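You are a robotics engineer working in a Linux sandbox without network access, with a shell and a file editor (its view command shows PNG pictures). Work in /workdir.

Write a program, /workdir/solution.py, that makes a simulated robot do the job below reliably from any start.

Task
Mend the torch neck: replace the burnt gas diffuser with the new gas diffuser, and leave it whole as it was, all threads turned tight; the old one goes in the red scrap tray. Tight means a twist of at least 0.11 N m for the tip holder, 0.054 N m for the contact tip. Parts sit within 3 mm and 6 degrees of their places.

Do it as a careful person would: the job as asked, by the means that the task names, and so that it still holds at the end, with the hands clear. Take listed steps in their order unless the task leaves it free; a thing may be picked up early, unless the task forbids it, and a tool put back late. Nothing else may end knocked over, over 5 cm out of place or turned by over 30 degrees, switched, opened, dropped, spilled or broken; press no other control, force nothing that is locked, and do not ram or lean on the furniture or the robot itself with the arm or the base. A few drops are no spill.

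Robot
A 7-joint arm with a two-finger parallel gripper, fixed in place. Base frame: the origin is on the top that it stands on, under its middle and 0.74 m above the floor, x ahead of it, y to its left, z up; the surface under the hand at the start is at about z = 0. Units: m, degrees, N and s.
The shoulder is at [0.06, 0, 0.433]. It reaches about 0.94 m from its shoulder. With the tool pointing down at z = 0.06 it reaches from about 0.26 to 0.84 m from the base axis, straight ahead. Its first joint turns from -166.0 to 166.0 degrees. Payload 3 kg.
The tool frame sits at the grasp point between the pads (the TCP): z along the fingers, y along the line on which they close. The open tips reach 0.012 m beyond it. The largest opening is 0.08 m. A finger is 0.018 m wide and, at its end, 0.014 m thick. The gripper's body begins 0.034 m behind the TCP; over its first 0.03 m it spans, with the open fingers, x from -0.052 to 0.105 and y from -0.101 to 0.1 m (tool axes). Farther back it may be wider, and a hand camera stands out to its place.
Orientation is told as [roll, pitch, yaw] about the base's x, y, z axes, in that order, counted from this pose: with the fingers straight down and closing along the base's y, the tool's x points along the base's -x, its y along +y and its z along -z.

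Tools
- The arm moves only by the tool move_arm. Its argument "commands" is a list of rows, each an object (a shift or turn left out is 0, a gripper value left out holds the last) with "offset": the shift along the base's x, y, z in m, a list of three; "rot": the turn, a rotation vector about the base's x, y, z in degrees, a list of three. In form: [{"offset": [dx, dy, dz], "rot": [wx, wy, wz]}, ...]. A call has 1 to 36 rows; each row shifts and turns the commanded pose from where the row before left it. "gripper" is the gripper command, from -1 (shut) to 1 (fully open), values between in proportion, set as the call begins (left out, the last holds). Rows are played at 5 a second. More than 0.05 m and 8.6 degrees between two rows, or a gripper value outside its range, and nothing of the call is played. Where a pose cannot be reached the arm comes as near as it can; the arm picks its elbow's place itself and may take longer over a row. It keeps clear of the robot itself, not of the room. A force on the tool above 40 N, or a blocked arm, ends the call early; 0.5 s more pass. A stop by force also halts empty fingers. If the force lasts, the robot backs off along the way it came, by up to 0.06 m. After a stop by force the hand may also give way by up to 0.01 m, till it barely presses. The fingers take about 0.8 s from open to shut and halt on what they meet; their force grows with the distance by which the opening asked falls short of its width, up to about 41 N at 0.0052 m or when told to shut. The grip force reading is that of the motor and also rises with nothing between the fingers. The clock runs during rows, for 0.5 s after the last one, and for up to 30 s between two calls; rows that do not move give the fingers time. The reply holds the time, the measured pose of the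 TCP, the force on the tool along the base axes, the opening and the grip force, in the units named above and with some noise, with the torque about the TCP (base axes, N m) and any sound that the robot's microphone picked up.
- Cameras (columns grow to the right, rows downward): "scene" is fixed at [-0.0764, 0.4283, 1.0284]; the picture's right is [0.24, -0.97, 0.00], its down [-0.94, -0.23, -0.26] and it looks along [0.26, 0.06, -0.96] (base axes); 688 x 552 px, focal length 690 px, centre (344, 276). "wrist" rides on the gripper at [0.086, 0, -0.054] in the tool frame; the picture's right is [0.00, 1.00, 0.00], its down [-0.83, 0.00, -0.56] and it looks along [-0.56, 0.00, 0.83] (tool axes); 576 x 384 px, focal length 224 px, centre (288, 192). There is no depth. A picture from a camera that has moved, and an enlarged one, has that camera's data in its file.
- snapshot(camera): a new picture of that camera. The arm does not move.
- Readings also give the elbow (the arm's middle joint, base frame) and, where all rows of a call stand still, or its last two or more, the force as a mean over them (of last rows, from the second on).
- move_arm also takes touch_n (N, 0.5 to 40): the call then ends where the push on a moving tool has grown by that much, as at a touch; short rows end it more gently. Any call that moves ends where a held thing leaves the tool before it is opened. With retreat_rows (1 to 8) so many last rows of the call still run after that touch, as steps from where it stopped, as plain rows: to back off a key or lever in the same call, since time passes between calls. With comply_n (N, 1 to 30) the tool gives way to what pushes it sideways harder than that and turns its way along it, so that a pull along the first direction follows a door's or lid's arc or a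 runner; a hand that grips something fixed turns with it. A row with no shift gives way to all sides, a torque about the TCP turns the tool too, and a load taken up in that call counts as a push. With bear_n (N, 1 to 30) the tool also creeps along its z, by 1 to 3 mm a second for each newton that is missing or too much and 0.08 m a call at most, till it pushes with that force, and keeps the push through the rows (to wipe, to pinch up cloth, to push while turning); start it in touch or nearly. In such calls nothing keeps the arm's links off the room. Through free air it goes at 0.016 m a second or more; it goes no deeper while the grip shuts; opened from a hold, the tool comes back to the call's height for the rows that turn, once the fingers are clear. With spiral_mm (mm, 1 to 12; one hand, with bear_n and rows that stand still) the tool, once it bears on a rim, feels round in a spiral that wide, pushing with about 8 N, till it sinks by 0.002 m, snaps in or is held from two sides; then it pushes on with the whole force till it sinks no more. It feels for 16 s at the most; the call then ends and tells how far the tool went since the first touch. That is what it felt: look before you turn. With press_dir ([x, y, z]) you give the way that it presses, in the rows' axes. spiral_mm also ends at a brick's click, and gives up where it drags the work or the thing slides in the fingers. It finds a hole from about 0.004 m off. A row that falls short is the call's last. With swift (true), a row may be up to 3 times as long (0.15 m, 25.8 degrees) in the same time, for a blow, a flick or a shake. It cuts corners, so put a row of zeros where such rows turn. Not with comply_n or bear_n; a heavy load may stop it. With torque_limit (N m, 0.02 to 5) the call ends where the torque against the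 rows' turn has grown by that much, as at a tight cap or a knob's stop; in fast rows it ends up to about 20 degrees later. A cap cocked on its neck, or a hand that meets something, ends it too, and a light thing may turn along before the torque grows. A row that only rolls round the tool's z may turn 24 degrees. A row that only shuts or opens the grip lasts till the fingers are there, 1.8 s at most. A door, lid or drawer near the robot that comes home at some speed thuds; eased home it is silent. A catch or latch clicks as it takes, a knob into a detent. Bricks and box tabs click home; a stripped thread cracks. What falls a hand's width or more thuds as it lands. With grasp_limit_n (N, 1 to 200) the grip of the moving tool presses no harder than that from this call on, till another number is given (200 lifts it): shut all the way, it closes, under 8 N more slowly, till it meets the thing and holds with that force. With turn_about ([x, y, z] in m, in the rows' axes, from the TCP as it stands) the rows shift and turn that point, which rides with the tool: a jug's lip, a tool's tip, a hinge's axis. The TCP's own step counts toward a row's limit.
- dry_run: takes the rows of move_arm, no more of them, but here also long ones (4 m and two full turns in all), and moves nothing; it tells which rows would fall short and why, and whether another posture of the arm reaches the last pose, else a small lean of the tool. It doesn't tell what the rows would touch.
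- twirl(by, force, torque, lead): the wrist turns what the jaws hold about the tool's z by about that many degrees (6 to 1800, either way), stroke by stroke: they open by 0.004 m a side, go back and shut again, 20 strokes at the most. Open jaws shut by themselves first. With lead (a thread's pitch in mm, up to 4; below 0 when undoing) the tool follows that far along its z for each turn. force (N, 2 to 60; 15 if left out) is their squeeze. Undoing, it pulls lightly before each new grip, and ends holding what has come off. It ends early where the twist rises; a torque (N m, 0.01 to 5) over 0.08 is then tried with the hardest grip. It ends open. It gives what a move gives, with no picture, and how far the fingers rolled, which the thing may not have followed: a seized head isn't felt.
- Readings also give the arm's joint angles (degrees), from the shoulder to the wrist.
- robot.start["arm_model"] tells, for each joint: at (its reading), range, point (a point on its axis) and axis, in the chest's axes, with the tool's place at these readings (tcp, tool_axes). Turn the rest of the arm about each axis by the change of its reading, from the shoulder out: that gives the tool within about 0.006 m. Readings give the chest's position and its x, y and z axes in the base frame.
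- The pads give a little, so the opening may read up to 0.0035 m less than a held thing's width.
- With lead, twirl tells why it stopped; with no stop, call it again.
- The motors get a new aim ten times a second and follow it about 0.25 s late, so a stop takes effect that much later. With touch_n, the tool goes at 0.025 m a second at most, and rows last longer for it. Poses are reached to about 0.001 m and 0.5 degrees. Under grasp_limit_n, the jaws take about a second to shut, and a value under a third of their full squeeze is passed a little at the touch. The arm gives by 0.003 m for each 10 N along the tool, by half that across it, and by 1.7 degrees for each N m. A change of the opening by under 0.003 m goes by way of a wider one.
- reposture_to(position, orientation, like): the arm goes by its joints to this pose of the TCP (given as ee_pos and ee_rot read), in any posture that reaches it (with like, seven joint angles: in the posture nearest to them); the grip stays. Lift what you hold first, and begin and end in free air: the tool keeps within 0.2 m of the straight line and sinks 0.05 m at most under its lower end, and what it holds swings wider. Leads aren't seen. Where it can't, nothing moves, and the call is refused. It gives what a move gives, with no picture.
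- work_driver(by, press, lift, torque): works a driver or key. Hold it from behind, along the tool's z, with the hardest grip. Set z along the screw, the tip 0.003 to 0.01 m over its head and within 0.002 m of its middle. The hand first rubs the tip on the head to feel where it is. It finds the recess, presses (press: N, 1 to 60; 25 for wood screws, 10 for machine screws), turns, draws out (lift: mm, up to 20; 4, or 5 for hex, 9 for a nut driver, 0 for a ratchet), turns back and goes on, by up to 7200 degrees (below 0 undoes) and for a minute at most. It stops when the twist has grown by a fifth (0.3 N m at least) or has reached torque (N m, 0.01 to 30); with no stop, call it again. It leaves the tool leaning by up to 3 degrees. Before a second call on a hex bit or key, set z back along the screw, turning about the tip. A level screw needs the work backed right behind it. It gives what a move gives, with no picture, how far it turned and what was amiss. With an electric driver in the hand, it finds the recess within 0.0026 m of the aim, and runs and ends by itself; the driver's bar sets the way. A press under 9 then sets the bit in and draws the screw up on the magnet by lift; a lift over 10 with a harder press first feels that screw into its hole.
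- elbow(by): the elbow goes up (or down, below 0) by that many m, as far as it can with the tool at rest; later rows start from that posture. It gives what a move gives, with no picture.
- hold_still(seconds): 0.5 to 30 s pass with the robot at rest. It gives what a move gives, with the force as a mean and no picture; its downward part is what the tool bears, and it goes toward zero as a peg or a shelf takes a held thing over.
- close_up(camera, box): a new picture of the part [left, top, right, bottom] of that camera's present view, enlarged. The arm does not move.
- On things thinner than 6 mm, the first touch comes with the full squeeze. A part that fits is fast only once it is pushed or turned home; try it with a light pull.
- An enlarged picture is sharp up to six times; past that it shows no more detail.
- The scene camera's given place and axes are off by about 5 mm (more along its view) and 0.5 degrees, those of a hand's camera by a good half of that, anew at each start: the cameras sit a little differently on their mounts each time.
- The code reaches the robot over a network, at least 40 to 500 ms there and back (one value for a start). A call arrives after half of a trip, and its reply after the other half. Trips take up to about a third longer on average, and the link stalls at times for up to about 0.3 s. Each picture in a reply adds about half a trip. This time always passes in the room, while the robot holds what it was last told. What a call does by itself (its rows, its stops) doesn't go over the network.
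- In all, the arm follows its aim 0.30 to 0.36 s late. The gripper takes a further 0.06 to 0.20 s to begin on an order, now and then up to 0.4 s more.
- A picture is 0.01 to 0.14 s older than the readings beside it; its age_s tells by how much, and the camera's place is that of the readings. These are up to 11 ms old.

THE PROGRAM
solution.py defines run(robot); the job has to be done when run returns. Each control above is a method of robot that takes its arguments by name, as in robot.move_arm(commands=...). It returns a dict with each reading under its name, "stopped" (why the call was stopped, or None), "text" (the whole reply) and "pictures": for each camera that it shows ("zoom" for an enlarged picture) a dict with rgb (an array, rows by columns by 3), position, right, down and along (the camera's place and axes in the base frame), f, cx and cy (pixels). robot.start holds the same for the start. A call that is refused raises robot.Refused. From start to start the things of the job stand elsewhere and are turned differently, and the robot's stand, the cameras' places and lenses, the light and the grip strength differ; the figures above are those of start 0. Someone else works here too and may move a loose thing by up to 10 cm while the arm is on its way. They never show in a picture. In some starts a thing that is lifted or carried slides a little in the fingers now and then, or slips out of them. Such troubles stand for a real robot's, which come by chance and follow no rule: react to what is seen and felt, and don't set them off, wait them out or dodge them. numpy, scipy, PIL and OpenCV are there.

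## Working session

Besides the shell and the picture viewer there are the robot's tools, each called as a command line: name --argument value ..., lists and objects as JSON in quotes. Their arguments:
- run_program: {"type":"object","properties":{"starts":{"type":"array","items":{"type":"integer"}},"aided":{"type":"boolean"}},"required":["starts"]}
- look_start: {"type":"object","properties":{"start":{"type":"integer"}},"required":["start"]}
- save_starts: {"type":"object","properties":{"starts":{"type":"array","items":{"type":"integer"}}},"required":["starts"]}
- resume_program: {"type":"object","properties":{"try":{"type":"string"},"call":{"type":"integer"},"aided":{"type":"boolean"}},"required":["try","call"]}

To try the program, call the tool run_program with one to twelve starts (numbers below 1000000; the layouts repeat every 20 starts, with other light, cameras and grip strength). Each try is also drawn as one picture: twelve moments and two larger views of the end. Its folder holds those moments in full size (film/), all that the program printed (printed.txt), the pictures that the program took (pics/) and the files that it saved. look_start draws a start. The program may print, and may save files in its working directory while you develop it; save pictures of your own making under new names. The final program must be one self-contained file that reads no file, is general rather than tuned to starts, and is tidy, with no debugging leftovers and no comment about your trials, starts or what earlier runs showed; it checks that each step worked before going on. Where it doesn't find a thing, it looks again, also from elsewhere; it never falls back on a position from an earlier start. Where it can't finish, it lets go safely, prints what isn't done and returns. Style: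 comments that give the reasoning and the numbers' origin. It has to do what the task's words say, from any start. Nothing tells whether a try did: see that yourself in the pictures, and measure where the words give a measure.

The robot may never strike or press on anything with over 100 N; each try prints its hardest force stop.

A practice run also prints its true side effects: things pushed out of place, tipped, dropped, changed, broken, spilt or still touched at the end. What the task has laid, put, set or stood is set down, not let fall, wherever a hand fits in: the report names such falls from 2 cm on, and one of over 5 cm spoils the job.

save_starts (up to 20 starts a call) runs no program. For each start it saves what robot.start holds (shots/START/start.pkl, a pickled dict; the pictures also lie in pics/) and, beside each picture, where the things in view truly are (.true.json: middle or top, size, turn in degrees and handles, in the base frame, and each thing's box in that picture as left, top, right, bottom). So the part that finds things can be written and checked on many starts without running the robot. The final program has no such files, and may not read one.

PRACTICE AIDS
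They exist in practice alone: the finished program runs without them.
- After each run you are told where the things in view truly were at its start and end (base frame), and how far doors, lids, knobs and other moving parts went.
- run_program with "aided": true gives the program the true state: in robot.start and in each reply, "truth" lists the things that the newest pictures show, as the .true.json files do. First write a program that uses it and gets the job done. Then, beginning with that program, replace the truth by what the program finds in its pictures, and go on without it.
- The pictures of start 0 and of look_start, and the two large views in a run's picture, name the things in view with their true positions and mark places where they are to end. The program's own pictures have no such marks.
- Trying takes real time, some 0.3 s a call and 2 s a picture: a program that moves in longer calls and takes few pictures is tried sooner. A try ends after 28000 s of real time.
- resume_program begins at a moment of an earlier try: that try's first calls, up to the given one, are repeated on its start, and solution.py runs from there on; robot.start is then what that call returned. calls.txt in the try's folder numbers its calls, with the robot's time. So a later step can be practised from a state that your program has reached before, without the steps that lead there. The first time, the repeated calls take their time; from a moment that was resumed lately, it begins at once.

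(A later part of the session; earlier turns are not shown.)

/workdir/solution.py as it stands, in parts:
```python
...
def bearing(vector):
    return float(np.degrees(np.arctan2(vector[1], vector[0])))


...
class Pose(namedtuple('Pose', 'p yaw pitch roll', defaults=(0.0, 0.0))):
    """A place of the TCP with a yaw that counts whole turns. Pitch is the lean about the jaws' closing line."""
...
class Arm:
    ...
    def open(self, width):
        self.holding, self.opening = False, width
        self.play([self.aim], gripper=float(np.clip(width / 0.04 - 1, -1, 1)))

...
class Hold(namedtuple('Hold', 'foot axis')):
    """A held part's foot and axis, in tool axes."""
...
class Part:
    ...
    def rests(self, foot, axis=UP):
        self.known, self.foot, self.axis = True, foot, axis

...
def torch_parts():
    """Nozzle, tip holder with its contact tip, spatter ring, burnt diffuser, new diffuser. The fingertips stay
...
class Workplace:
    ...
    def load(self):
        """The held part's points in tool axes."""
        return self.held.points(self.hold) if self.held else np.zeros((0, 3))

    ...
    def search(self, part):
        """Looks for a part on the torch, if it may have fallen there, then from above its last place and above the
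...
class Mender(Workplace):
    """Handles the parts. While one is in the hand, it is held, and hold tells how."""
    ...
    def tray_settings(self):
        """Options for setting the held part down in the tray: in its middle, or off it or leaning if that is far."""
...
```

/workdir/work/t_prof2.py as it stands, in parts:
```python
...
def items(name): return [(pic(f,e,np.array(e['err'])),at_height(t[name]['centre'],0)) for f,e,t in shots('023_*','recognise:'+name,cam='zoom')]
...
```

```bash
cd /workdir; ls runs/045_start54; sed -n 100,175p runs/045_start54/calls.txt | cut -c1-200; cat work/src/z_dev.py; ls work/src; cat work/tr.sh
```

```text
calls.txt
film
film.png
pics
printed.txt
solution.py
100 204.7 s move_arm
101 207.1 s move_arm
102 209.0 s move_arm
103 210.5 s elbow
104 210.9 s dry_run
105 216.1 s move_arm
106 216.4 s snapshot
107 222.4 s move_arm
108 224.4 s move_arm
109 226.4 s move_arm
110 226.8 s snapshot
111 227.3 s close_up
112 229.7 s move_arm
113 230.0 s dry_run
114 233.2 s move_arm
115 235.8 s move_arm
116 237.2 s move_arm
117 239.2 s move_arm
118 241.0 s move_arm
119 242.2 s move_arm
120 244.6 s move_arm
121 246.8 s move_arm
122 247.3 s dry_run
123 253.5 s move_arm
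124 253.8 s snapshot
125 260.0 s move_arm
126 261.4 s move_arm
127 263.0 s move_arm
128 263.3 s snapshot
129 263.9 s close_up
130 265.6 s move_arm
131 267.2 s elbow
132 267.6 s dry_run
133 271.6 s move_arm
134 274.8 s move_arm
135 276.1 s move_arm
136 278.1 s move_arm
137 279.9 s move_arm
138 281.1 s move_arm
139 283.3 s move_arm
140 285.7 s move_arm
141 286.2 s dry_run
142 288.2 s move_arm
143 288.8 s dry_run
144 290.8 s move_arm
145 291.8 s dry_run
146 297.6 s move_arm
147 297.9 s snapshot
148 304.1 s move_arm
149 305.5 s move_arm
150 307.3 s move_arm
151 307.7 s snapshot
152 308.2 s close_up
153 311.1 s move_arm
154 311.5 s dry_run
155 316.5 s move_arm
156 316.8 s snapshot
157 317.4 s close_up
158 319.0 s move_arm
159 320.2 s move_arm
160 323.4 s move_arm
161 325.8 s move_arm
162 327.6 s move_arm
163 329.6 s move_arm
164 329.9 s dry_run
165 335.3 s move_arm
166 335.7 s snapshot
167 344.1 s move_arm
168 346.6 s move_arm
169 348.6 s move_arm
170 350.6 s move_arm
171 351.0 s dry_run
172 353.2 s move_arm
173 353.5 s snapshot
174 354.1 s close_up
175 355.8 s move_arm


import json, functools, time
np.set_printoptions(precision=4,suppress=True,linewidth=200)
LOG=[]; NAMES={'nozzle':'gas nozzle','tip holder':'tip holder','spatter ring':'spatter ring','burnt diffuser':'burnt gas diffuser','new diffuser':'new gas diffuser'}
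HALF={'nozzle':.0485,'tip holder':.013,'spatter ring':.0045,'burnt diffuser':.008,'new diffuser':.008}
OUT=open('trace.txt','w'); DROPS=[]; JOINTS=open('joints.txt','w')
def say(*a): print(*a,file=OUT,flush=True)
class Spy:
    def __init__(s,r): s._r=r; s.start=r.start; s.Refused=r.Refused; s.T={}; s.last=r.start; s.job=None; s.tag=''; s.n=0; s.inhand=None; s.carried={}; s.note(r.start)
    def note(s,r):
        j=s.job
        for t in r.get('truth',[]):
            o=s.T.get(t['name']); k='centre' if 'centre' in t else 'top'
            if o and k in o and np.linalg.norm(np.subtract(o[k],t[k]))>.008 and np.linalg.norm(np.subtract(t[k],s.last['ee_pos']))>.06 and not (j and j.held and t['name'] in (NAMES[j.held.name],'contact tip')): say('   MOVED',t['name'],o[k],t[k],t.get('tilt'),s.last['time_s'])
            s.T[t['name']]=t
        if j and j.held and NAMES[j.held.name] in [t['name'] for t in r.get('truth',[])] and 'ee_pos' in r:
            t=s.T[NAMES[j.held.name]]; A=Rotation.from_euler('xyz',r['ee_rot'],degrees=True).as_matrix()@TOOL_DOWN
            d=((np.array(t['centre'])-r['ee_pos'])@A-j.hold.foot-j.hold.axis*HALF[j.held.name])*1000
            if (s.inhand is None and np.abs(d).max()>1.8) or (s.inhand is not None and np.abs(d-s.inhand).max()>1.8): say('     inhand' if s.inhand is None else '   SLID',j.held.name,d.round(1),'tilt',t['tilt'],'w',r['grip_width'],r['time_s']); s.inhand=d
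            if s.inhand is None: s.inhand=d
        elif not (j and j.held): s.inhand=None
    def drop(s,k):
        j=s.job; rows=k['commands']
        if not (j.held and len(k)==1 and np.linalg.norm(np.sum([r['offset'] for r in rows],axis=0)[:2])>.06): return None
        key=(j.held.name,s.tag.split(':')[0]); plan=[d for d in DROPS if d[:2]==key]
        if not plan: return None
        DROPS.remove(plan[0]); w=np.cumsum([np.linalg.norm(r['offset'][:2]) for r in rows]); i=int(np.argmax(w>=w[-1]*plan[0][2]))
        if i: s._r.move_arm(commands=rows[:i])
        s._r.move_arm(commands=rows[i:i+3],gripper=float((j.held.width+.012)/.04-1))
        r=dict(s._r.move_arm(commands=[{}],gripper=-1.0)); r['stopped']='the held thing left the tool'; say('   FORCED DROP',key,r['ee_pos'])
        return r
    def __getattr__(s,n):
        def f(**k):
            s.n+=1
            try: r=(s.drop(k) if n=='move_arm' and DROPS else None) or getattr(s._r,n)(**k)
            except s.Refused as e: say('  REFUSED',n,e); raise
            if 'ee_pos' in r: s.last=r
            if 'joint angles' in r: print(r['ee_pos'],r['ee_rot'],r['joint angles'],file=JOINTS,flush=True)
            s.note(r)
            if n=='elbow': say('     elbow',r['joint angles'])
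            elif r['stopped'] or 'out of reach' in r['text'] or 'heard' in r or 'fall short' in r['text'] or 'spiral_mm' in k:
                say('    !',s.n,n,{a:b for a,b in k.items() if a not in('commands','like')},r.get('time_s'),r.get('ee_pos'),r.get('ee_rot'),'F',r.get('force'),'Tz',r.get('ft_torque',[0]*3)[2],'w',r.get('grip_width'),(r['stopped'] or '')[:70],r.get('heard',''),[l[:230] for l in r['text'].split('\n') if 'short' in l or 'spiral' in l])
            if r.get('pictures'):
                j=s.job
                LOG.append(dict(tag=s.tag,kind=n,p=s.last['ee_pos'],rot=s.last['ee_rot'],w=s.last['grip_width'],err=j.camera_error.tolist(),places={f.colour:p.tolist() for f,p in j.places.items()},hold=j.hold and [x.tolist() for x in j.hold],parts={p.name:[p.foot.tolist(),p.axis.tolist()] for p in j.parts if p.known},truth=list(s.T.values()))); json.dump(LOG,open('log.json','w'))
            return r
        return f
def traced(cls,name,after=None,quiet=False):
    inner=getattr(cls,name)
    @functools.wraps(inner)
    def f(self,*a,**k):
        spy=self.robot; part=a[0] if a and isinstance(a[0],Part) else self.held; old=spy.tag
        spy.tag=name+(':'+part.name if part else '')
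        if not quiet: say(f"[{spy.n} t={spy.last['time_s']} pic{len(LOG)}]",spy.tag)
        try: r=inner(self,*a,**k)
        except (Trouble,Failure) as e: say('   TROUBLE in',name,e,SC); SC.clear(); raise
        finally: spy.tag=old
        if after: after(self,part,r)
        return r
    setattr(cls,name,f)
def seen(self,part,r):
    t=self.robot.T.get(NAMES[part.name])
    e=None if not part.known or t is None else ((part.foot+part.axis*HALF[part.name]-t['centre'])*1000).round(1)
    say('     seen',part.name,r,part.foot,'' if part.axis[2]>.99 else part.axis,'err',e,' '.join(SC),'' if t is None or (r and t['tilt']<3) else (t['centre'],t['tilt'])); SC.clear()
def laid(self,part,r):
    T=self.robot.T; SC.clear()
    say('     camera',self.camera_error*1000,self.places[TORCH],sorted(f.colour for f in self.places),T.get('gas nozzle',{}).get('centre'))
SC=[]
_fit=Part.fit_resting
def fit_(self,p,m,reach,floor,lying=False):
    r=_fit(self,p,m,reach,floor,lying); SC.append(('tw' if reach==.005 else 'L' if lying else 'S')+f'{r.score*100:.0f}'); return r
Part.fit_resting=fit_
_dbt=Workplace.doubts
def dbt_(self,part,w,p,seen):
    r=_dbt(self,part,w,p,seen); SC.append(f'b{part.brightness(p,seen):.0f}'+'?'*int(r)); return r
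Workplace.doubts=dbt_
_held=Part.fit_held
def held_(self,p,tcp,A,hold):
    r=_held(self,p,tcp,A,hold); h=Hold((r.foot-tcp)@A,r.axis@A)
    say(f'     hold {r.score:.2f} slide {1000*(hold.foot@hold.axis-h.foot@h.axis):.1f} swing {h.lean-hold.lean:.0f}'); return r
Part.fit_held=held_
_match=Part.match
def match_(self,p,f,a,blur):
    r=_match(self,p,f,a,blur)
    if blur==2.0 and len(f)>100: SC.append(f'{r.max():.2f}')
    return r
Part.match=match_
for n in 'straighten find_torch shove take_from_bench park scrap take_from_torch unscrew thread_on screw_on tighten_tip'.split(): traced(Mender,n)
traced(Mender,'check_hold',quiet=True); traced(Mender,'search',seen); traced(Mender,'look_closely',seen,True); traced(Mender,'look_at_torch',seen,True); traced(Mender,'calibrate',laid)
_grip=Mender.grip
def grip_(self,part):
    if part is not self.holder or part.foot[2]<.07: say('     grip',self.arm.reply['ee_pos'],self.arm.reply['ee_rot'])
    try: _grip(self,part)
    except Trouble: say('     width',self.arm.width); raise
Mender.grip=grip_
_init=Mender.__init__
def init_(self,robot): _init(self,robot); robot.job=self
Mender.__init__=init_
_run=run
def run(robot):
    if 'plan_drops' in globals(): DROPS.extend(plan_drops(robot))
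    _run(Spy(robot))
a_head.py
b_parts.py
b_sight.py
c_arm.py
d_room.py
e_look.py
f_job.py
z_dev.py
z_drops.py
z_probe.py
z_survey.py
z_torture.py
#!/bin/bash
# compact trace
sed -e 's/stopped in row \([0-9]*\): the force on the tool changed by as much as was ask/row \1 touch/' -e 's/stopped in row \([0-9]*\): the torque grew by the amount asked.*/row \1 twist/' -e "s/the force on the tool passed its limit at 40 N.*/FORCE40/" -e 's/ move_arm//' -e 's/None None None F None Tz 0 w None//' "$1/trace.txt" | cut -c1-230
```

```bash
cd /workdir; ls -d runs/*_start14 runs/*_start34 runs/*_start54; for d in runs/*_start14 runs/*_start34; do echo $d; ls $d | tr '\n' ' '; grep -A4 "scrap" $d/trace.txt 2>/dev/null | head -8 | cut -c1-220; done; ls work; ls shots | head -50 | tr '\n' ' '
```

```text
runs/022_start14
runs/025_start14
runs/030_start14
runs/033_start14
runs/038_start34
runs/039_start34
runs/045_start54
runs/022_start14
calls.txt film.png log.json printed.txt solution.py runs/025_start14
calls.txt film.png log.json printed.txt solution.py trace.txt      camera [ 0.4243  1.0885 -0.968 ] {'teal': [0.1903, 0.55, 90.1776], 'red': [0.1961, 0.8022, 289.9221], 'tan': [0.1969, 0.3201, 90.4864], 'white': [0.3431, 0.5717, 274.9818]} [('gas nozzle', [0.19, 0.55, 0.133], -90.0
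[23 t=48.0] search:new diffuser
     seen new diffuser True [0.1546 0.3632 0.0234] [0.9999 0.0116 0.    ] err [-124.4    5.3   15.4] scores [0.23, 0.55, 0.25, 0.61, 0.27, 0.53, 0.23, 0.55, 0.22, 0.41, 0.25, 0.41] 
[32 t=53.6] take_from_torch:nozzle
     inhand nozzle [-0.4 -0.1 -0.3] tilt 0 w 0.0266 72.2
--
[115 t=213.7] scrap:burnt diffuser
     inhand burnt diffuser [-0.6 -0.1 -0.1] tilt 24 w 0.0182 220.3
runs/030_start14
calls.txt film.png log.json printed.txt solution.py trace.txt [129 t=258.6 pic23] scrap:burnt diffuser
    ! 135 move_arm {'touch_n': 3} 272.7 [0.2071, 0.7729, 0.0222] [0.1, 23.5, -99.7] F [-1.0, -0.7, 0.2] Tz -0.01 w 0.0181 stopped in row 25: the force on the tool changed by as much as was ask  []
     seen burnt diffuser True [0.2083 0.7794 0.004 ]  err [0.3 0.4 0. ] S75 tw53 b84 L45 tw39 b83 
[139 t=276.0 pic26] take_from_bench:new diffuser
     seen new diffuser True [0.2874 0.3582 0.    ]  err [0.4 0.2 0. ] S78 tw50 b248 L46 tw50 b243? 
runs/033_start14
calls.txt film.png log.json printed.txt solution.py trace.txt [152 t=289.1 pic31] scrap:burnt diffuser
    ! 159 move_arm {'touch_n': 3} 309.2 [0.2094, 0.7715, 0.0219] [-0.1, 24.4, -100.2] F [-0.6, -0.4, -0.2] Tz 0.02 w 0.018 stopped in row 26: the force on the tool changed by as much as was ask  []
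     seen burnt diffuser True [0.2129 0.773  0.004 ]  err [-0.1 -0.   0. ] S71 tw53 b90 L47 tw40 b82 
[163 t=312.5 pic34] take_from_bench:new diffuser
    ! 165 dry_run {} None None None F None Tz 0 w None   ['would fall short: row 16, 17, 18, 19 (row 16: joint 3, 7 at its end (1 is at the shoulder); short by 0.031 m and 1.0 degrees; another posture of the arm reaches 
runs/038_start34
calls.txt film.png joints.txt log.json printed.txt solution.py trace.txt [162 t=344.1 pic33] scrap:burnt diffuser
    ! 168 move_arm {'touch_n': 3} 360.9 [0.2082, 0.7737, 0.0205] [0.0, 23.6, -100.5] F [-0.6, -0.3, 0.9] Tz -0.07 w 0.0181 stopped in row 25: the force on the tool changed by as much as was ask  []
     seen burnt diffuser True [0.2085 0.7777 0.004 ]  err [-1.5 -0.3  0. ] S71 tw55 b76 L48 tw41 b73 
[172 t=363.9 pic36] take_from_bench:new diffuser
     seen new diffuser True [0.2862 0.3571 0.    ]  err [-0.8 -0.9  0. ] S79 tw52 b219 L45 
runs/039_start34
calls.txt film.png printed.txt solution.py a.png
base.py
build.sh
c1.txt
c2.txt
cov.log
cue.pkl
cue0.log
cue0.pkl
cue1.log
cue1.pkl
data.py
e1.py
e2.py
fk.py
geo.py
k0.3.png
k0.5.png
lib.py
m0.png
m1.png
m2.png
m3.png
m4.png
mont.py
off.pkl
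solution_032.py
solution_044.py
src
src_025
src_030
src_032
src_034
src_037
src_043
src_044
sub.py
t_9.py
t_cal.py
t_col.py
t_cov2.py
t_cover.py
t_cue.py
t_cue2.py
t_cue3.py
t_cue4.py
t_cue5.py
t_elb.py
t_hand.py
t_hand2.py
t_hand3.py
t_hand4.py
t_handgeo.py
t_joint.py
t_knurl.py
t_knurl2.py
t_lay.py
t_leaf.py
t_lean.py
t_lt.py
t_ly.py
t_mask.py
t_new.py
t_pale.py
t_post.py
t_prof.py
t_prof2.py
t_prof5.py
t_rack.py
t_rack2.py
t_rh.py
t_search.py
t_sh.py
t_torchgeo.py
t_v.py
t_v2.py
t_wall.py
t_why.py
t_why2.py
tr.sh
0 1 10 11 12 13 14 15 16 17 18 19 2 3 4 5 6 7 8 9 
```

```bash
cd /workdir; cat work/src/b_sight.py
```

```text
# ---------------------------------------------------------------- pictures

class Picture:
    """A picture with its camera. The offset corrects the camera's place; the hand's hulls mark what it hides."""

    def __init__(self, data, offset=0.0, hand=()):
        self.eye = np.array(data['position'], float) + offset
        self.basis = np.array([data['right'], data['down'], data['along']], float)
        self.focal = data['f']
        self.centre = np.array([data['cx'], data['cy']]) - 0.5
        # Logarithms turn light and colour cast into constants; the 6 keeps the grain of dark places down.
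        self.log = np.log(np.asarray(data['rgb'], np.float32) + 6)
        self.size = np.array(self.log.shape[1::-1])
        self.visible = np.ones(self.log.shape[:2], np.float32)
        for points in hand:
            cv2.fillConvexPoly(self.visible, cv2.convexHull(self.pixels(points).round().astype(np.int32)), 0.0)
        self.edge_fields = {}

    def pixels(self, points):
        local = (points - self.eye) @ self.basis.T
        return self.centre + self.focal * local[..., :2] / np.maximum(local[..., 2:], 0.005)

    def read(self, image, pixels):
        """The image's values at these pixels, 0 beyond its border."""
        flat = np.resize(pixels.astype(np.float32), (pixels.size // 2000 + 1, 1000, 2))
        values = cv2.remap(image, flat, None, cv2.INTER_LINEAR).reshape(-1, *image.shape[2:])
        return values[:pixels.size // 2].reshape(*pixels.shape[:-1], *image.shape[2:])

    def at(self, image, points):
        return self.read(image, self.pixels(points))

    @cached_property
    def colours(self):
        """Masks of the things' colours, told from the bench's own green so that light and cast drop out."""
        red, green, blue = cv2.split(cv2.GaussianBlur(self.log, (0, 0), 0.7))
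        tints = np.dstack([red - green, blue - green, (red + green + blue) / 3])
        # A cast trades red for blue and leaves their sum, which is about -0.14 on the bench and 0 on grey things.
        greenish = (abs(tints[..., 0] + tints[..., 1] + 0.15) < 0.06) & (abs(tints[..., 0] - tints[..., 1]) < 0.35)
        red, blue, light = cv2.split(tints - (np.median(tints[greenish], axis=0) if greenish.any() else 0))
        # Measured (red, blue): plate (-0.3, 0.14), rack (0.27, -0.28), tray (1.2, 0.05), paper (0.12, 0.02).
        # Each bound lies about halfway between such a colour and its neighbour's.
        masks = {'teal': (red < -0.13) & (blue > 0.06) & (blue < 0.3) & (blue < -0.75 * red),
                 'tan': (red > 0.15) & (red < 0.5) & (blue < -0.14),
                 'red': (red > 0.55) & (blue > -0.15),
                 'white': (abs(red - 0.13) < 0.1) & (abs(blue - 0.02) < 0.11) & (light > 0.2),
                 'bench': (abs(red) < 0.08) & (abs(blue) < 0.07) & (red + blue < 0.08) & (abs(light + 0.1) < 0.5)}
        # The rack's labels count as rack: they are up to 19 pixels long.
        filled = cv2.morphologyEx(masks['tan'].astype(np.uint8), cv2.MORPH_CLOSE, np.ones((19, 19)))
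        masks['tan'] |= (filled > 0) & ~masks['bench']
        return {name: mask * self.visible for name, mask in masks.items()}

    def near(self, colour, pixels):
        """A mask of the places within so many pixels of that colour."""
        return cv2.dilate(self.colours[colour], np.ones((2 * int(pixels) + 1,) * 2))

    @cached_property
    def specks(self):
        """A mask of what is small and stands out from its surroundings by 15 % in some colour."""
        grey = (self.log * 45).astype(np.uint8)
        odd = cv2.absdiff(grey, cv2.medianBlur(grey, 31)).max(axis=2) > 0.15 * 45
        return cv2.morphologyEx(odd * self.visible, cv2.MORPH_CLOSE, np.ones((9, 9)))

    @cached_property
    def roughness(self):
        """Fine texture, from 0 to 1: about 0.7 on an enlarged knurl and 0.25 on smooth metal."""
        grey = self.log.mean(axis=2)
        fine = abs(cv2.GaussianBlur(grey, (0, 0), 0.5) - cv2.GaussianBlur(grey, (0, 0), 1))
        fine = cv2.GaussianBlur(fine, (0, 0), 2)
        return fine / (fine + 0.02) * self.visible

    def edges(self, blur):
        """The edges as vectors at twice their angle, so that dark-to-light and light-to-dark count alike.
        Their length nears 1 for steps of well over 8 % in brightness."""
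        blur = round(max(blur, 0.6), 1)
        if blur not in self.edge_fields:
            down, right = np.gradient(cv2.GaussianBlur(self.log, (0, 0), blur), axis=(0, 1))
            field = np.dstack([(right ** 2 - down ** 2).mean(axis=2), (2 * right * down).mean(axis=2)])
            field *= 2 * np.pi * (blur ** 2 + 0.5)
            step = np.sqrt(np.linalg.norm(field, axis=2)) + 1e-6
            self.edge_fields[blur] = field * (self.visible / (step * (step + 0.08)))[..., None]
        return self.edge_fields[blur]


def climb(score, seeds, steps, rounds=9):
    """The best-scoring pose near the seeds: the best are tried a step to each side, ever fewer of them and with
    ever smaller steps. The score also gets the step's share of the first, to blur by."""
    around = np.array(list(product((0, -1, 1), repeat=len(steps)))) * np.array(steps)
    poses = np.asarray(seeds, float)
    for share in 0.65 ** np.arange(rounds + 1):
        values = np.concatenate([score(poses[i:i + 3000], share) for i in range(0, len(poses), 3000)])
        best = poses[np.argsort(-values)[:4 + int(60 * share ** 2)]]
        poses = np.unique((best[:, None] + around * share).reshape(-1, len(steps)), axis=0)
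    return best[0], float(values.max())


def patch(middle, reach, step):
    """Level places (x, y) that fill a circle."""
    line = np.arange(-(reach // step), reach // step + 1) * step
    places = np.stack(np.meshgrid(line, line), axis=-1).reshape(-1, 2)
    return places[np.linalg.norm(places, axis=1) <= reach] + middle[:2]


def with_yaws(places, step):
    yaws = np.arange(0, 360, step)
    return np.column_stack([np.repeat(places, len(yaws), axis=0), np.tile(yaws, len(places))])


# ---------------------------------------------------------------- the things on the bench

STEM_TOP = 0.136


def rim(xs, ys, z, out):
    """Points along a level rectangle's sides, that much outside of it."""
    (x0, x1), (y0, y1) = xs, ys
    return np.vstack([grid(xs, (y, y), (z, z), (x1 - x0) / 12) for y in (y0 - out, y1 + out)] +
                     [grid((x, x), ys, (z, z), (y1 - y0) / 8) for x in (x0 - out, x1 + out)])


def sloped(points):
    """Lays level points onto the leaflet's face, which rises 0.26 m over 0.147 m."""
    return np.column_stack([points[:, 0], np.outer(points[:, 1], unit(np.array([0.147, 0.26])))])


class Fixture:
    """A thing known by a coloured rectangular face; all sizes are measured in the pictures."""

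    def __init__(self, colour, xs, ys, heights, bodies, lay=lambda points: points, marks=None):
        self.colour, self.bodies, self.marks = colour, bodies, marks
        self.half_sizes = np.ptp([xs, ys], axis=1) / 2
        self.step = min(np.ptp(ys) / 6, 0.03)
        self.inside, self.outside = (
            lay(np.vstack([rim(xs, ys, z, side * self.step * 0.5 ** i) for z in heights for i in range(4)]))
            for side in (-1, 1))
        self.middle = self.inside.mean(axis=0)

    def score(self, pictures, poses, share):
        """For the share of the outline where the colour ends; against, where it goes on or bench lies inside."""
        def world(points):
            level = (points[:, 0] + 1j * points[:, 1]) * np.exp(1j * np.radians(poses[:, 2:]))
            return np.dstack([level.real + poses[:, :1], level.imag + poses[:, 1:2], 0 * level.real + points[:, 2]])

        inside, outside = world(self.inside), world(self.outside)
        total = 0.0
        for picture in pictures:
            own, pale, bench = (picture.colours[name] for name in (self.colour, 'white', 'bench'))
            within = picture.at(np.dstack([own, bench]), inside)
            beyond = picture.at(picture.visible - np.maximum(1.5 * own, pale), outside)
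            outline = (within[..., 0] * beyond).mean(axis=1)
            if self.marks:
                colour, points = self.marks
                outline *= 0.2 + 0.8 * picture.at(picture.near(colour, 2 + 12 * share), world(points)).mean(axis=1)
            total += outline - within[..., 1].mean(axis=1) / 4
        return total

    def refine(self, pictures, seeds):
        return climb(partial(self.score, pictures), seeds, [self.step, self.step, 6.0], 10)

    def find(self, pictures, middle, reach):
        """Place and yaw of the best match within reach, and its score: up to about 1 for each picture."""
        places = patch(middle, reach, self.step)
        points = np.column_stack([places, np.full(len(places), self.middle[2])])
        seen = sum(picture.at(picture.near(self.colour, 15), points) for picture in pictures)
        seeds = with_yaws(places[seen > 0.5], 10)
        if not len(seeds):
            return None, 0.0
        shift = complex(*self.middle[:2]) * np.exp(1j * np.radians(seeds[:, 2]))
        return self.refine(pictures, seeds - np.column_stack([shift.real, shift.imag, 0 * shift.real]))

    def solids(self, pose):
        return [Solid(placed(body, pose, pose[2])) for body in self.bodies]


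# The torch's frame has its origin under the upright stem and x towards the clamp, whose top is white. Its bodies
# are plate, clamp, neck (level, then rising), collar, seat and stem, and the wall, along which it is screwed down.
TORCH = Fixture('teal', (-0.0405, 0.1375), (-0.044, 0.044), [0.006],
                [box((-0.0405, 0.1375), (-0.044, 0.044), (0, 0.008)),
                 box((0.054, 0.092), (-0.027, 0.027), (0, 0.048)),
                 box((0.092, 0.147), (-0.018, 0.018), (0, 0.046)),
                 box((0.01, 0.054), (-0.01, 0.01), (0.017, 0.042)),
                 np.vstack([box((0.002, 0.03), (-0.01, 0.01), (0.03,)), box((-0.012, 0.012), (-0.01, 0.01), (0.066,))]),
                 box((-0.013, 0.013), (-0.013, 0.013), (0.066, 0.084)),
                 box((-0.009, 0.009), (-0.009, 0.009), (0.084, 0.1)),
                 box((-0.005, 0.005), (-0.005, 0.005), (0.1, STEM_TOP)),
                 box((-1.0, 1.0), (-0.6, -0.465), (0, 1.2))],
                marks=('white', grid((0.058, 0.083), (-0.02, 0.02), (0.055, 0.055))))
RACK = Fixture('tan', (-0.145, 0.145), (-0.035, 0.035), [0.014], [box((-0.145, 0.145), (-0.035, 0.035), (0, 0.014))])
TRAY = Fixture('red', (-0.065, 0.065), (-0.048, 0.048), [0.0, 0.03],
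               [box((x, x + 0.005), (-0.048, 0.048), (0, 0.03)) for x in (-0.065, 0.06)] +
               [box((-0.065, 0.065), (y, y + 0.005), (0, 0.03)) for y in (-0.048, 0.043)])
# Floor and wall are as pale as the leaflet, but lack its teal drawings.
LEAFLET = Fixture('white', (-0.21, 0.21), (0.0, 0.3), [0.0],
                  [np.vstack([box((-0.21, 0.21), (0, 0.193), (0,)), box((-0.21, 0.21), (0.14, 0.153), (0.265,))])],
                  sloped, ('teal', sloped(np.vstack([box((0.12, 0.155, 0.19), (0.052, 0.085), (0,)),
                                                     [(0.065, 0.042, 0), (-0.127, 0.188, 0)]]))))
```

```bash
cd /workdir; cat work/src/b_parts.py
```

```text
# ---------------------------------------------------------------- the torch's parts

Sighting = namedtuple('Sighting', 'score foot axis')


class Hold(namedtuple('Hold', 'foot axis')):
    """A held part's foot and axis, in tool axes."""

    @property
    def lean(self):
        """The tool's pitch at which the part is upright; it lies level at a pitch of 90 degrees less."""
        return float(np.degrees(np.arctan2(self.axis[0], -self.axis[2])))


def stands(pose):
    return pose.axis[2] > 0.9


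def best_of(sightings):
    return max(sightings, key=lambda seen: seen.score, default=Sighting(0.0, None, UP))


def level(height):
    """A floor of one height."""
    return lambda places: np.full(len(places), height)


class Part:
    """A turned part. Its profile is a list of (radius, height over its foot), as measured in enlarged pictures;
    seat is its foot's height on the torch, grip the TCP's height over its foot, width what the jaws then read.
    Lying, it is gripped at one of the lying_grips from its foot, best at the first; set down with up to steady
    degrees of tilt, it rights itself. Knurl is the two heights between which it is knurled.
    Foot and axis tell where it rests or, while that is not known, where it was last."""

    def __init__(self, name, profile, bores, seat, grip, width, lying_grips, steady, knurl=None):
        self.name, self.seat, self.grip, self.width = name, seat, grip, width
        self.lying_grips, self.steady, self.knurl = lying_grips, steady, knurl
        self.radius, self.height = np.max(profile, axis=0)
        self.short = self.height < 0.03
        self.known, self.foot, self.axis = False, None, UP
        # Samples along the sides: radius, height, slope, length, left or right.
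        flanks = []
        for (r0, z0), (r1, z1) in zip(profile, profile[1:]):
            count = int(np.ceil((z1 - z0) / 0.004))
            flanks += [(r0 + (r1 - r0) * share, z0 + (z1 - z0) * share, (r1 - r0) / (z1 - z0), (z1 - z0) / count, side)
                       for share in (np.arange(count) + 0.5) / count for side in (-1, 1)]
        self.flanks = np.array(flanks).T
        # Samples round the end faces: radius, height, angle, the way the face looks, whether it is a bore.
        circles = [(*profile[0], -1, 0), (*profile[-1], 1, 0), (bores[0], 0, -1, 1), (bores[1], self.height, 1, 1)]
        self.circles = np.array([(r, z, angle, facing, bore) for r, z, facing, bore in circles if r
                                 for angle in np.linspace(-np.pi, np.pi, 20, endpoint=False) + np.pi / 20]).T

    def rests(self, foot, axis=UP):
        self.known, self.foot, self.axis = True, foot, axis

    def middle(self, pose):
        """The part's middle for anything that has a foot and an axis: itself, a sighting or a hold."""
        return pose.foot + self.height / 2 * pose.axis

    def points(self, pose):
        """Points on a cylinder round the part."""
        across = unit(np.cross(pose.axis, (0.6, 0.8, 0.01)))
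        circle = [np.cos(a) * across + np.sin(a) * np.cross(pose.axis, across) for a in np.arange(8) * np.pi / 4]
        return np.array([pose.foot + z * pose.axis + self.radius * out for out in circle
                         for z in np.linspace(0, self.height, 2 + int(self.height / 0.015))])

    def span(self, axes):
        """The opening that the part takes up between jaws with these axes; they meet 0.04 m of its length at most."""
        along = min(abs(self.axis @ axes[:, 1]), 1)
        return round(self.width * np.sqrt(1 - along ** 2) + min(self.height, 0.04) * along, 3)

    def hold_in(self, tcp, axes):
        """How the part comes to sit in jaws that shut there: they centre it and turn it square to them, while
        along their faces it stays where it is."""
        axis, along = unit(self.axis @ axes * [1, 0, 1]), (tcp - self.foot) @ self.axis
        return Hold((self.foot + along * self.axis - tcp) @ axes * [1, 0, 1] - along * axis, axis)

    def outline(self, feet, axes, eye):
        """For each pose, the part's edges as seen from the eye: short strokes (middles, vectors), none if hidden."""
        high = ((eye - feet) * axes).sum(axis=1, keepdims=True)
        aside = eye - feet - high * axes
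        far = np.linalg.norm(aside, axis=1, keepdims=True) + 1e-9
        frame = np.stack([aside / far, np.cross(axes, aside / far), axes], axis=1)
        # A side shows as an edge where its tangent plane passes through the eye.
        r, z, slope, length, side = self.flanks
        cos = (r + slope * (high - z)) / far
        sin = side * np.sqrt(np.clip(1 - cos ** 2, 0, 1))
        middles = [np.dstack([r * cos, r * sin, z + 0 * cos])]
        strokes = [np.dstack([slope * cos, slope * sin, 1 + 0 * cos]) * (length * (abs(cos) < 1))[..., None]]
        r, z, angle, facing, bore = self.circles
        cos, sin = np.cos(angle), np.sin(angle)
        shown = (facing * (high - z) > 0.2 * far) | ((bore == 0) & (cos * far > r))
        middles.append(np.column_stack([r * cos, r * sin, z]) + 0 * far[..., None])
        strokes.append(np.column_stack([-sin, cos, 0 * r]) * (r * np.pi / 10 * shown)[..., None])
        return feet[:, None] + np.hstack(middles) @ frame, np.hstack(strokes) @ frame

    def match(self, picture, feet, axes, blur):
        """How well the picture's edges run along the outline: about 0 on average, 0.5 to 0.8 on the part."""
        middles, strokes = self.outline(feet, axes + 0 * feet, picture.eye)
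        pixels = picture.pixels(middles)
        strokes = (picture.pixels(middles + strokes) - pixels) @ np.array([1, 1j])
        length = abs(strokes) + 1e-9
        edges = picture.read(picture.edges(blur), pixels) @ np.array([1, 1j])
        return -(edges.conj() * strokes ** 2 / length).real.sum(axis=1) / length.sum(axis=1)

    def match_knurl(self, picture, feet, axes):
        """How much rougher the picture is on the knurled band than before and behind it. A lying part needs that,
        as its shiny sides mirror the bench and its ends are much alike."""
        if not self.knurl:
            return 0.0
        low, high = self.knurl
        heights = low - 0.004, low + 0.002, (low + high) / 2, high - 0.002, high + 0.004
        z, angle = box(heights, np.linspace(-1, 1, 5)).T
        side = unit(np.cross(axes, picture.eye - feet))
        local = np.column_stack([self.radius * np.sin(angle), self.radius * np.cos(angle), z])
        rough = picture.at(picture.roughness, feet[:, None] + local @ np.stack([side, np.cross(side, axes), axes], 1))
        on_band = (low < z) & (z < high)
        return (rough[:, on_band].mean(axis=1) - rough[:, ~on_band].mean(axis=1)) * (axes[:, 2] < 0.9)

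    def fit(self, picture, posed, seeds, steps):
        """The best match near the seeds; posed turns an array of them into feet and axes. The picture is blurred by
        0.0012 m at first, so that no edge falls between two seeds, and by 0.00025 m in the end."""
        scale = picture.focal / np.linalg.norm(posed(seeds[:1])[0] + self.height / 2 * UP - picture.eye)

        def score(poses, share):
            feet, axes = posed(poses)
            outline = self.match(picture, feet, axes, scale * max(0.0012 * share, 0.00025))
            return outline + self.match_knurl(picture, feet, axes) / 2

        best, value = climb(score, seeds, steps)
        (foot,), (axis,) = posed(best[None])
        return Sighting(value, foot, axis)

    def resting(self, floor, poses):
        """Feet and axes for poses on the floor: (x, y) stands, (x, y, yaw) lies with its middle there."""
        places = np.column_stack([poses[:, :2], floor(poses[:, :2])])
        if poses.shape[1] == 2:
            return places, UP + 0 * places
        axes = np.column_stack([np.cos(np.radians(poses[:, 2])), np.sin(np.radians(poses[:, 2])), 0 * poses[:, 2]])
        return places + self.radius * UP - axes * self.height / 2, axes

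    def fit_resting(self, picture, middle, reach, floor, lying=False):
        """The best match within reach of that place, standing or lying on the floor (a height for each place)."""
        seeds, steps = patch(middle, reach, 0.002), [0.002, 0.002]
        if lying:
            # In one step of turn, the part's ends move by under 0.005 m.
            turn = 180 / round(self.height / 0.003 + 6)
            seeds, steps = with_yaws(patch(middle, reach, 0.003), turn), [0.003, 0.003, turn]
        return self.fit(picture, partial(self.resting, floor), seeds, steps)

    def fit_leaning(self, picture, seen, floor):
        """The best match near a lying sighting, with one end propped up. The middle rises along its line of sight,
        where the picture has shown it."""
        middle = self.middle(seen)
        ray = (picture.eye - middle) / (picture.eye - middle)[2]

        def posed(poses):
            axes = Rotation.from_euler('yz', poses[:, 2:], degrees=True).apply([1, 0, 0])
            half = self.height / 2 * axes
            middles = middle + poses[:, :2] @ np.eye(3)[:2]
            heights = floor(middles - np.sign(half[:, 2:]) * half) + self.radius + abs(half[:, 2])
            return middles + np.outer(heights - middle[2], ray) - half, axes

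        shifts = (-0.004, 0, 0.004)
        seeds = box(shifts, shifts, range(-40, 41, 8), bearing(seen.axis) + np.arange(-15, 16, 5))
        return self.fit(picture, posed, seeds, [0.002, 0.002, 4, 3])

    def fit_freely(self, picture, foot):
        """The best upright match near a fair guess, with the distance from the camera free too: the size tells it."""
        ray = unit(foot + self.height * UP - picture.eye)
        across = unit(np.cross(ray, picture.basis[1]))
        ways = np.array([across, np.cross(ray, across), ray])
        return self.fit(picture, lambda shifts: (foot + shifts @ ways, UP + 0 * shifts), np.zeros((1, 3)),
                        [0.001, 0.001, 0.005])

    def fit_held(self, picture, tcp, frame, hold):
        """The best match in the jaws. They let the part slide along its axis, and a long one swing about their
        closing line; a little play along that line takes up the camera's error."""
        along = hold.foot @ hold.axis

        def posed(poses):
            axes = Rotation.from_euler('y', poses[:, 1:2], degrees=True).apply(hold.axis)
            feet = hold.foot - along * hold.axis + (along - poses[:, :1]) * axes + poses[:, 2:] * [0, 1, 0]
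            return tcp + feet @ frame.T, axes @ frame.T

        slides = np.arange(-0.002, along + self.height + FINGER_REACH, 0.002)
        seeds = box(slides, (0,) if self.short else range(-40, 41, 4), (0,))
        return self.fit(picture, posed, seeds, [0.0015, 0 if self.short else 3, 0.0006])

    def suspects(self, picture, places, floor, lying):
        """Of these places, those that look most like the part in a wide picture, each 0.02 m from the others."""
        tops = np.column_stack([places, floor(places) + (self.radius if lying else self.height)])
        poses = places[picture.at(picture.specks, tops) > 0.5]
        if lying:
            poses = with_yaws(poses, 20 if self.short else 10)
        scores = np.concatenate([[]] + [self.match(picture, *self.resting(floor, poses[first:first + 3000]), 0.8)
                                        for first in range(0, len(poses), 3000)])
        # A few pixels wide, a part still scores over 0.3.
        while scores.max(initial=0) > 0.3:
            place = poses[scores.argmax(), :2]
            yield at_height(place, floor(place[None])[0])
            scores[np.linalg.norm(poses[:, :2] - place, axis=1) < 0.02] = 0

    def brightness(self, picture, seen):
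        """The grey level that a quarter of the part exceeds in the picture."""
        inner = 0.8 * self.points(seen) + 0.2 * self.middle(seen)
        return np.exp(np.percentile(picture.at(picture.log, inner).mean(axis=1), 75))

    def colour_shares(self, picture, seen):
        """How much of the part's core shows each of the big things' colours."""
        core = (self.points(seen) + self.middle(seen)) / 2
        return {colour: picture.at(mask, core).mean() for colour, mask in picture.colours.items()}


def torch_parts():
    """Nozzle, tip holder with its contact tip, spatter ring, burnt diffuser, new diffuser. The fingertips stay
    0.0025 m clear of what a short part stands on, and the palm 0.006 m clear of a long part's top. The steady tilt
    is about half of that at which the part would topple."""
    nozzle = [(0.0133, 0.0), (0.0133, 0.069), (0.0105, 0.097)]
    holder = [(0.0086, 0.0), (0.0086, 0.023), (0.0058, 0.026), (0.0058, 0.047), (0.003, 0.0532)]
    ring = [(0.0095, 0.0), (0.0095, 0.0086), (0.0088, 0.0092)]
    diffuser = [(0.0094, 0.0), (0.0094, 0.0158)]
    return (Part('nozzle', nozzle, (0.0105, 0.0082), 0.084, 0.070, 0.0263, (0.068, 0.055, 0.04, 0.025, 0.01, 0.085), 5,
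                 knurl=(0.008, 0.024)),
            Part('tip holder', holder, (0.005, 0), 0.125, 0.026, 0.0168, (0.043, 0.016, 0.005, 0.036, 0.05), 10),
            Part('spatter ring', ring, (0.0072, 0.0072), 0.116, 0.0145, 0.018, (0.0045,), 30),
            Part('burnt diffuser', diffuser, (0.007, 0.007), 0.1, 0.0145, 0.018, (0.008,), 25),
            Part('new diffuser', diffuser, (0.007, 0.007), 0.1, 0.0145, 0.018, (0.008,), 25))
```

```bash
cd /workdir; nproc; cat > work/t_tray.py <<'E'
import sys,json,glob,re,time,importlib.util
import numpy as np
from multiprocessing import Pool
sp=importlib.util.spec_from_file_location('S',sys.argv[1] if len(sys.argv)>1 else '/workdir/solution.py'); S=importlib.util.module_from_spec(sp); sys.modules['S']=S; sp.loader.exec_module(S)
lay={}
for f in sorted(glob.glob('/workdir/runs/0[34]*/log.json')):
    n=int(re.search(r'start(\d+)',f).group(1))%20
    try: L=json.load(open(f))
    except Exception: continue
    e=[l for l in L if l['tag'].startswith('scrap') and len(l.get('places',{}))==4 and 'parts' in l]
    if e: lay[n]=e[0]
F={f.colour:f for f in (S.TORCH,S.TRAY,S.RACK,S.LEAFLET)}
class A: pass
def make(n,yaw,shift=(0,0)):
    e=lay[n]; m=S.Mender.__new__(S.Mender)
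    m.parts=m.nozzle,m.holder,m.ring,m.burnt,m.new=S.torch_parts()
    m.places={F[c]:np.array(p) for c,p in e['places'].items()}
    m.places[S.TRAY][:2]+=shift
    for p in m.parts:
        if p.name in e['parts'] and p is not m.burnt: p.rests(*map(np.array,e['parts'][p.name]))
    m.held=m.burnt; m.hold=S.Hold(np.array([0,0,.0145]),np.array([0,0,-1.])); m.shunned=[]
    m.arm=A(); m.arm.aim=S.Pose(m.torch+.2*S.UP,yaw); m.arm.width=.018
    return m
def one(n):
    out=[];t=time.process_time()
    for y in range(0,20,4):
        m=make(n,S.bearing(np.array(lay[n]['places']['teal']))+y); o=m.tray_settings()
        out.append(len(o))
    b=min(o,key=S.cost_of) if o else None
    tr=np.array(lay[n]['places']['red'])
    return n,np.round(tr,3),round(np.hypot(tr[0]-.06,tr[1]),3),out,b and (round(b[0],1),np.round(b[1].p[:2]-tr[:2],3),round(b[1].yaw-S.bearing(tr)),b[1].pitch),round((time.process_time()-t)/5,1)
if __name__=='__main__':
    with Pool(4) as P:
        for r in P.map(one,sorted(lay)): print(*r)
E
python work/t_tray.py
```

```text
2
0 [ 0.076  0.714 72.754] 0.714 [134, 141, 161, 176, 161] (np.float64(0.4), array([0., 0.]), 23, np.float64(0.0)) 0.2
1 [  0.161   0.72  105.42 ] 0.727 [122, 127, 158, 174, 138] (np.float64(0.0), array([0., 0.]), 3, np.float64(0.0)) 0.2
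2 [ 0.381  0.279 38.719] 0.425 [155, 176, 232, 229, 173] (np.float64(0.8), array([0., 0.]), 39, np.float64(0.0)) 0.3
3 [  0.25    0.681 125.152] 0.707 [153, 189, 217, 184, 153] (np.float64(0.0), array([0., 0.]), 13, np.float64(0.0)) 0.3
4 [ 0.141  0.627 84.   ] 0.632 [134, 152, 215, 208, 150] (np.float64(1.2), array([0., 0.]), -57, np.float64(0.0)) 0.3
5 [ 0.152  0.563 60.71 ] 0.571 [154, 160, 181, 197, 181] (np.float64(0.8), array([0., 0.]), 40, np.float64(0.0)) 0.3
6 [2.26000e-01 6.63000e-01 2.69297e+02] 0.683 [177, 158, 176, 227, 233] (np.float64(0.0), array([0., 0.]), 9, np.float64(0.0)) 0.3
7 [  0.197   0.761 107.374] 0.773 [30, 32, 32, 39, 35] (np.float64(6.0), array([-0.   , -0.001]), 5, np.float64(-12.0)) 0.2
8 [-8.00000e-03  8.11000e-01  2.86325e+02] 0.813 [1, 1, 1, 0, 0] None 0.2
9 [ 0.753 -0.219 10.227] 0.727 [126, 182, 180, 133, 120] (np.float64(0.0), array([0., 0.]), 6, np.float64(0.0)) 0.2
10 [  0.241   0.283 166.416] 0.336 [143, 159, 192, 198, 166] (np.float64(0.8), array([0., 0.]), -48, np.float64(0.0)) 0.2
11 [ 0.17   0.694 99.599] 0.703 [219, 215, 161, 143, 159] (np.float64(0.0), array([0., 0.]), 7, np.float64(0.0)) 0.3
12 [ 0.177  0.664 84.289] 0.674 [162, 167, 189, 234, 191] (np.float64(0.0), array([0., 0.]), 3, np.float64(0.0)) 0.3
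13 [ 0.804  0.309 22.871] 0.806 [8, 8, 9, 12, 10] (np.float64(12.4), array([-0.029, -0.012]), -4, np.float64(-12.0)) 0.2
14 [1.98000e-01 7.98000e-01 2.90742e+02] 0.81 [0, 0, 0, 0, 0] None 0.2
15 [ 0.154  0.783 67.912] 0.789 [11, 11, 8, 10, 11] (np.float64(14.3), array([-0.011, -0.029]), 8, np.float64(-12.0)) 0.2
16 [ 0.664  0.464 22.469] 0.762 [47, 58, 61, 46, 38] (np.float64(6.0), array([-0.001, -0.001]), 7, np.float64(-12.0)) 0.2
17 [  0.286   0.678 128.955] 0.715 [209, 180, 152, 148, 183] (np.float64(0.0), array([0., 0.]), 8, np.float64(0.0)) 0.2
18 [8.14000e-01 2.27000e-01 3.23984e+02] 0.787 [12, 14, 14, 13, 15] (np.float64(9.0), array([-0.01 , -0.013]), 21, np.float64(-12.0)) 0.2
19 [  0.606   0.537 232.776] 0.766 [49, 60, 62, 43, 42] (np.float64(6.0), array([-0.018, -0.024]), 10, np.float64(0.0)) 0.2
```

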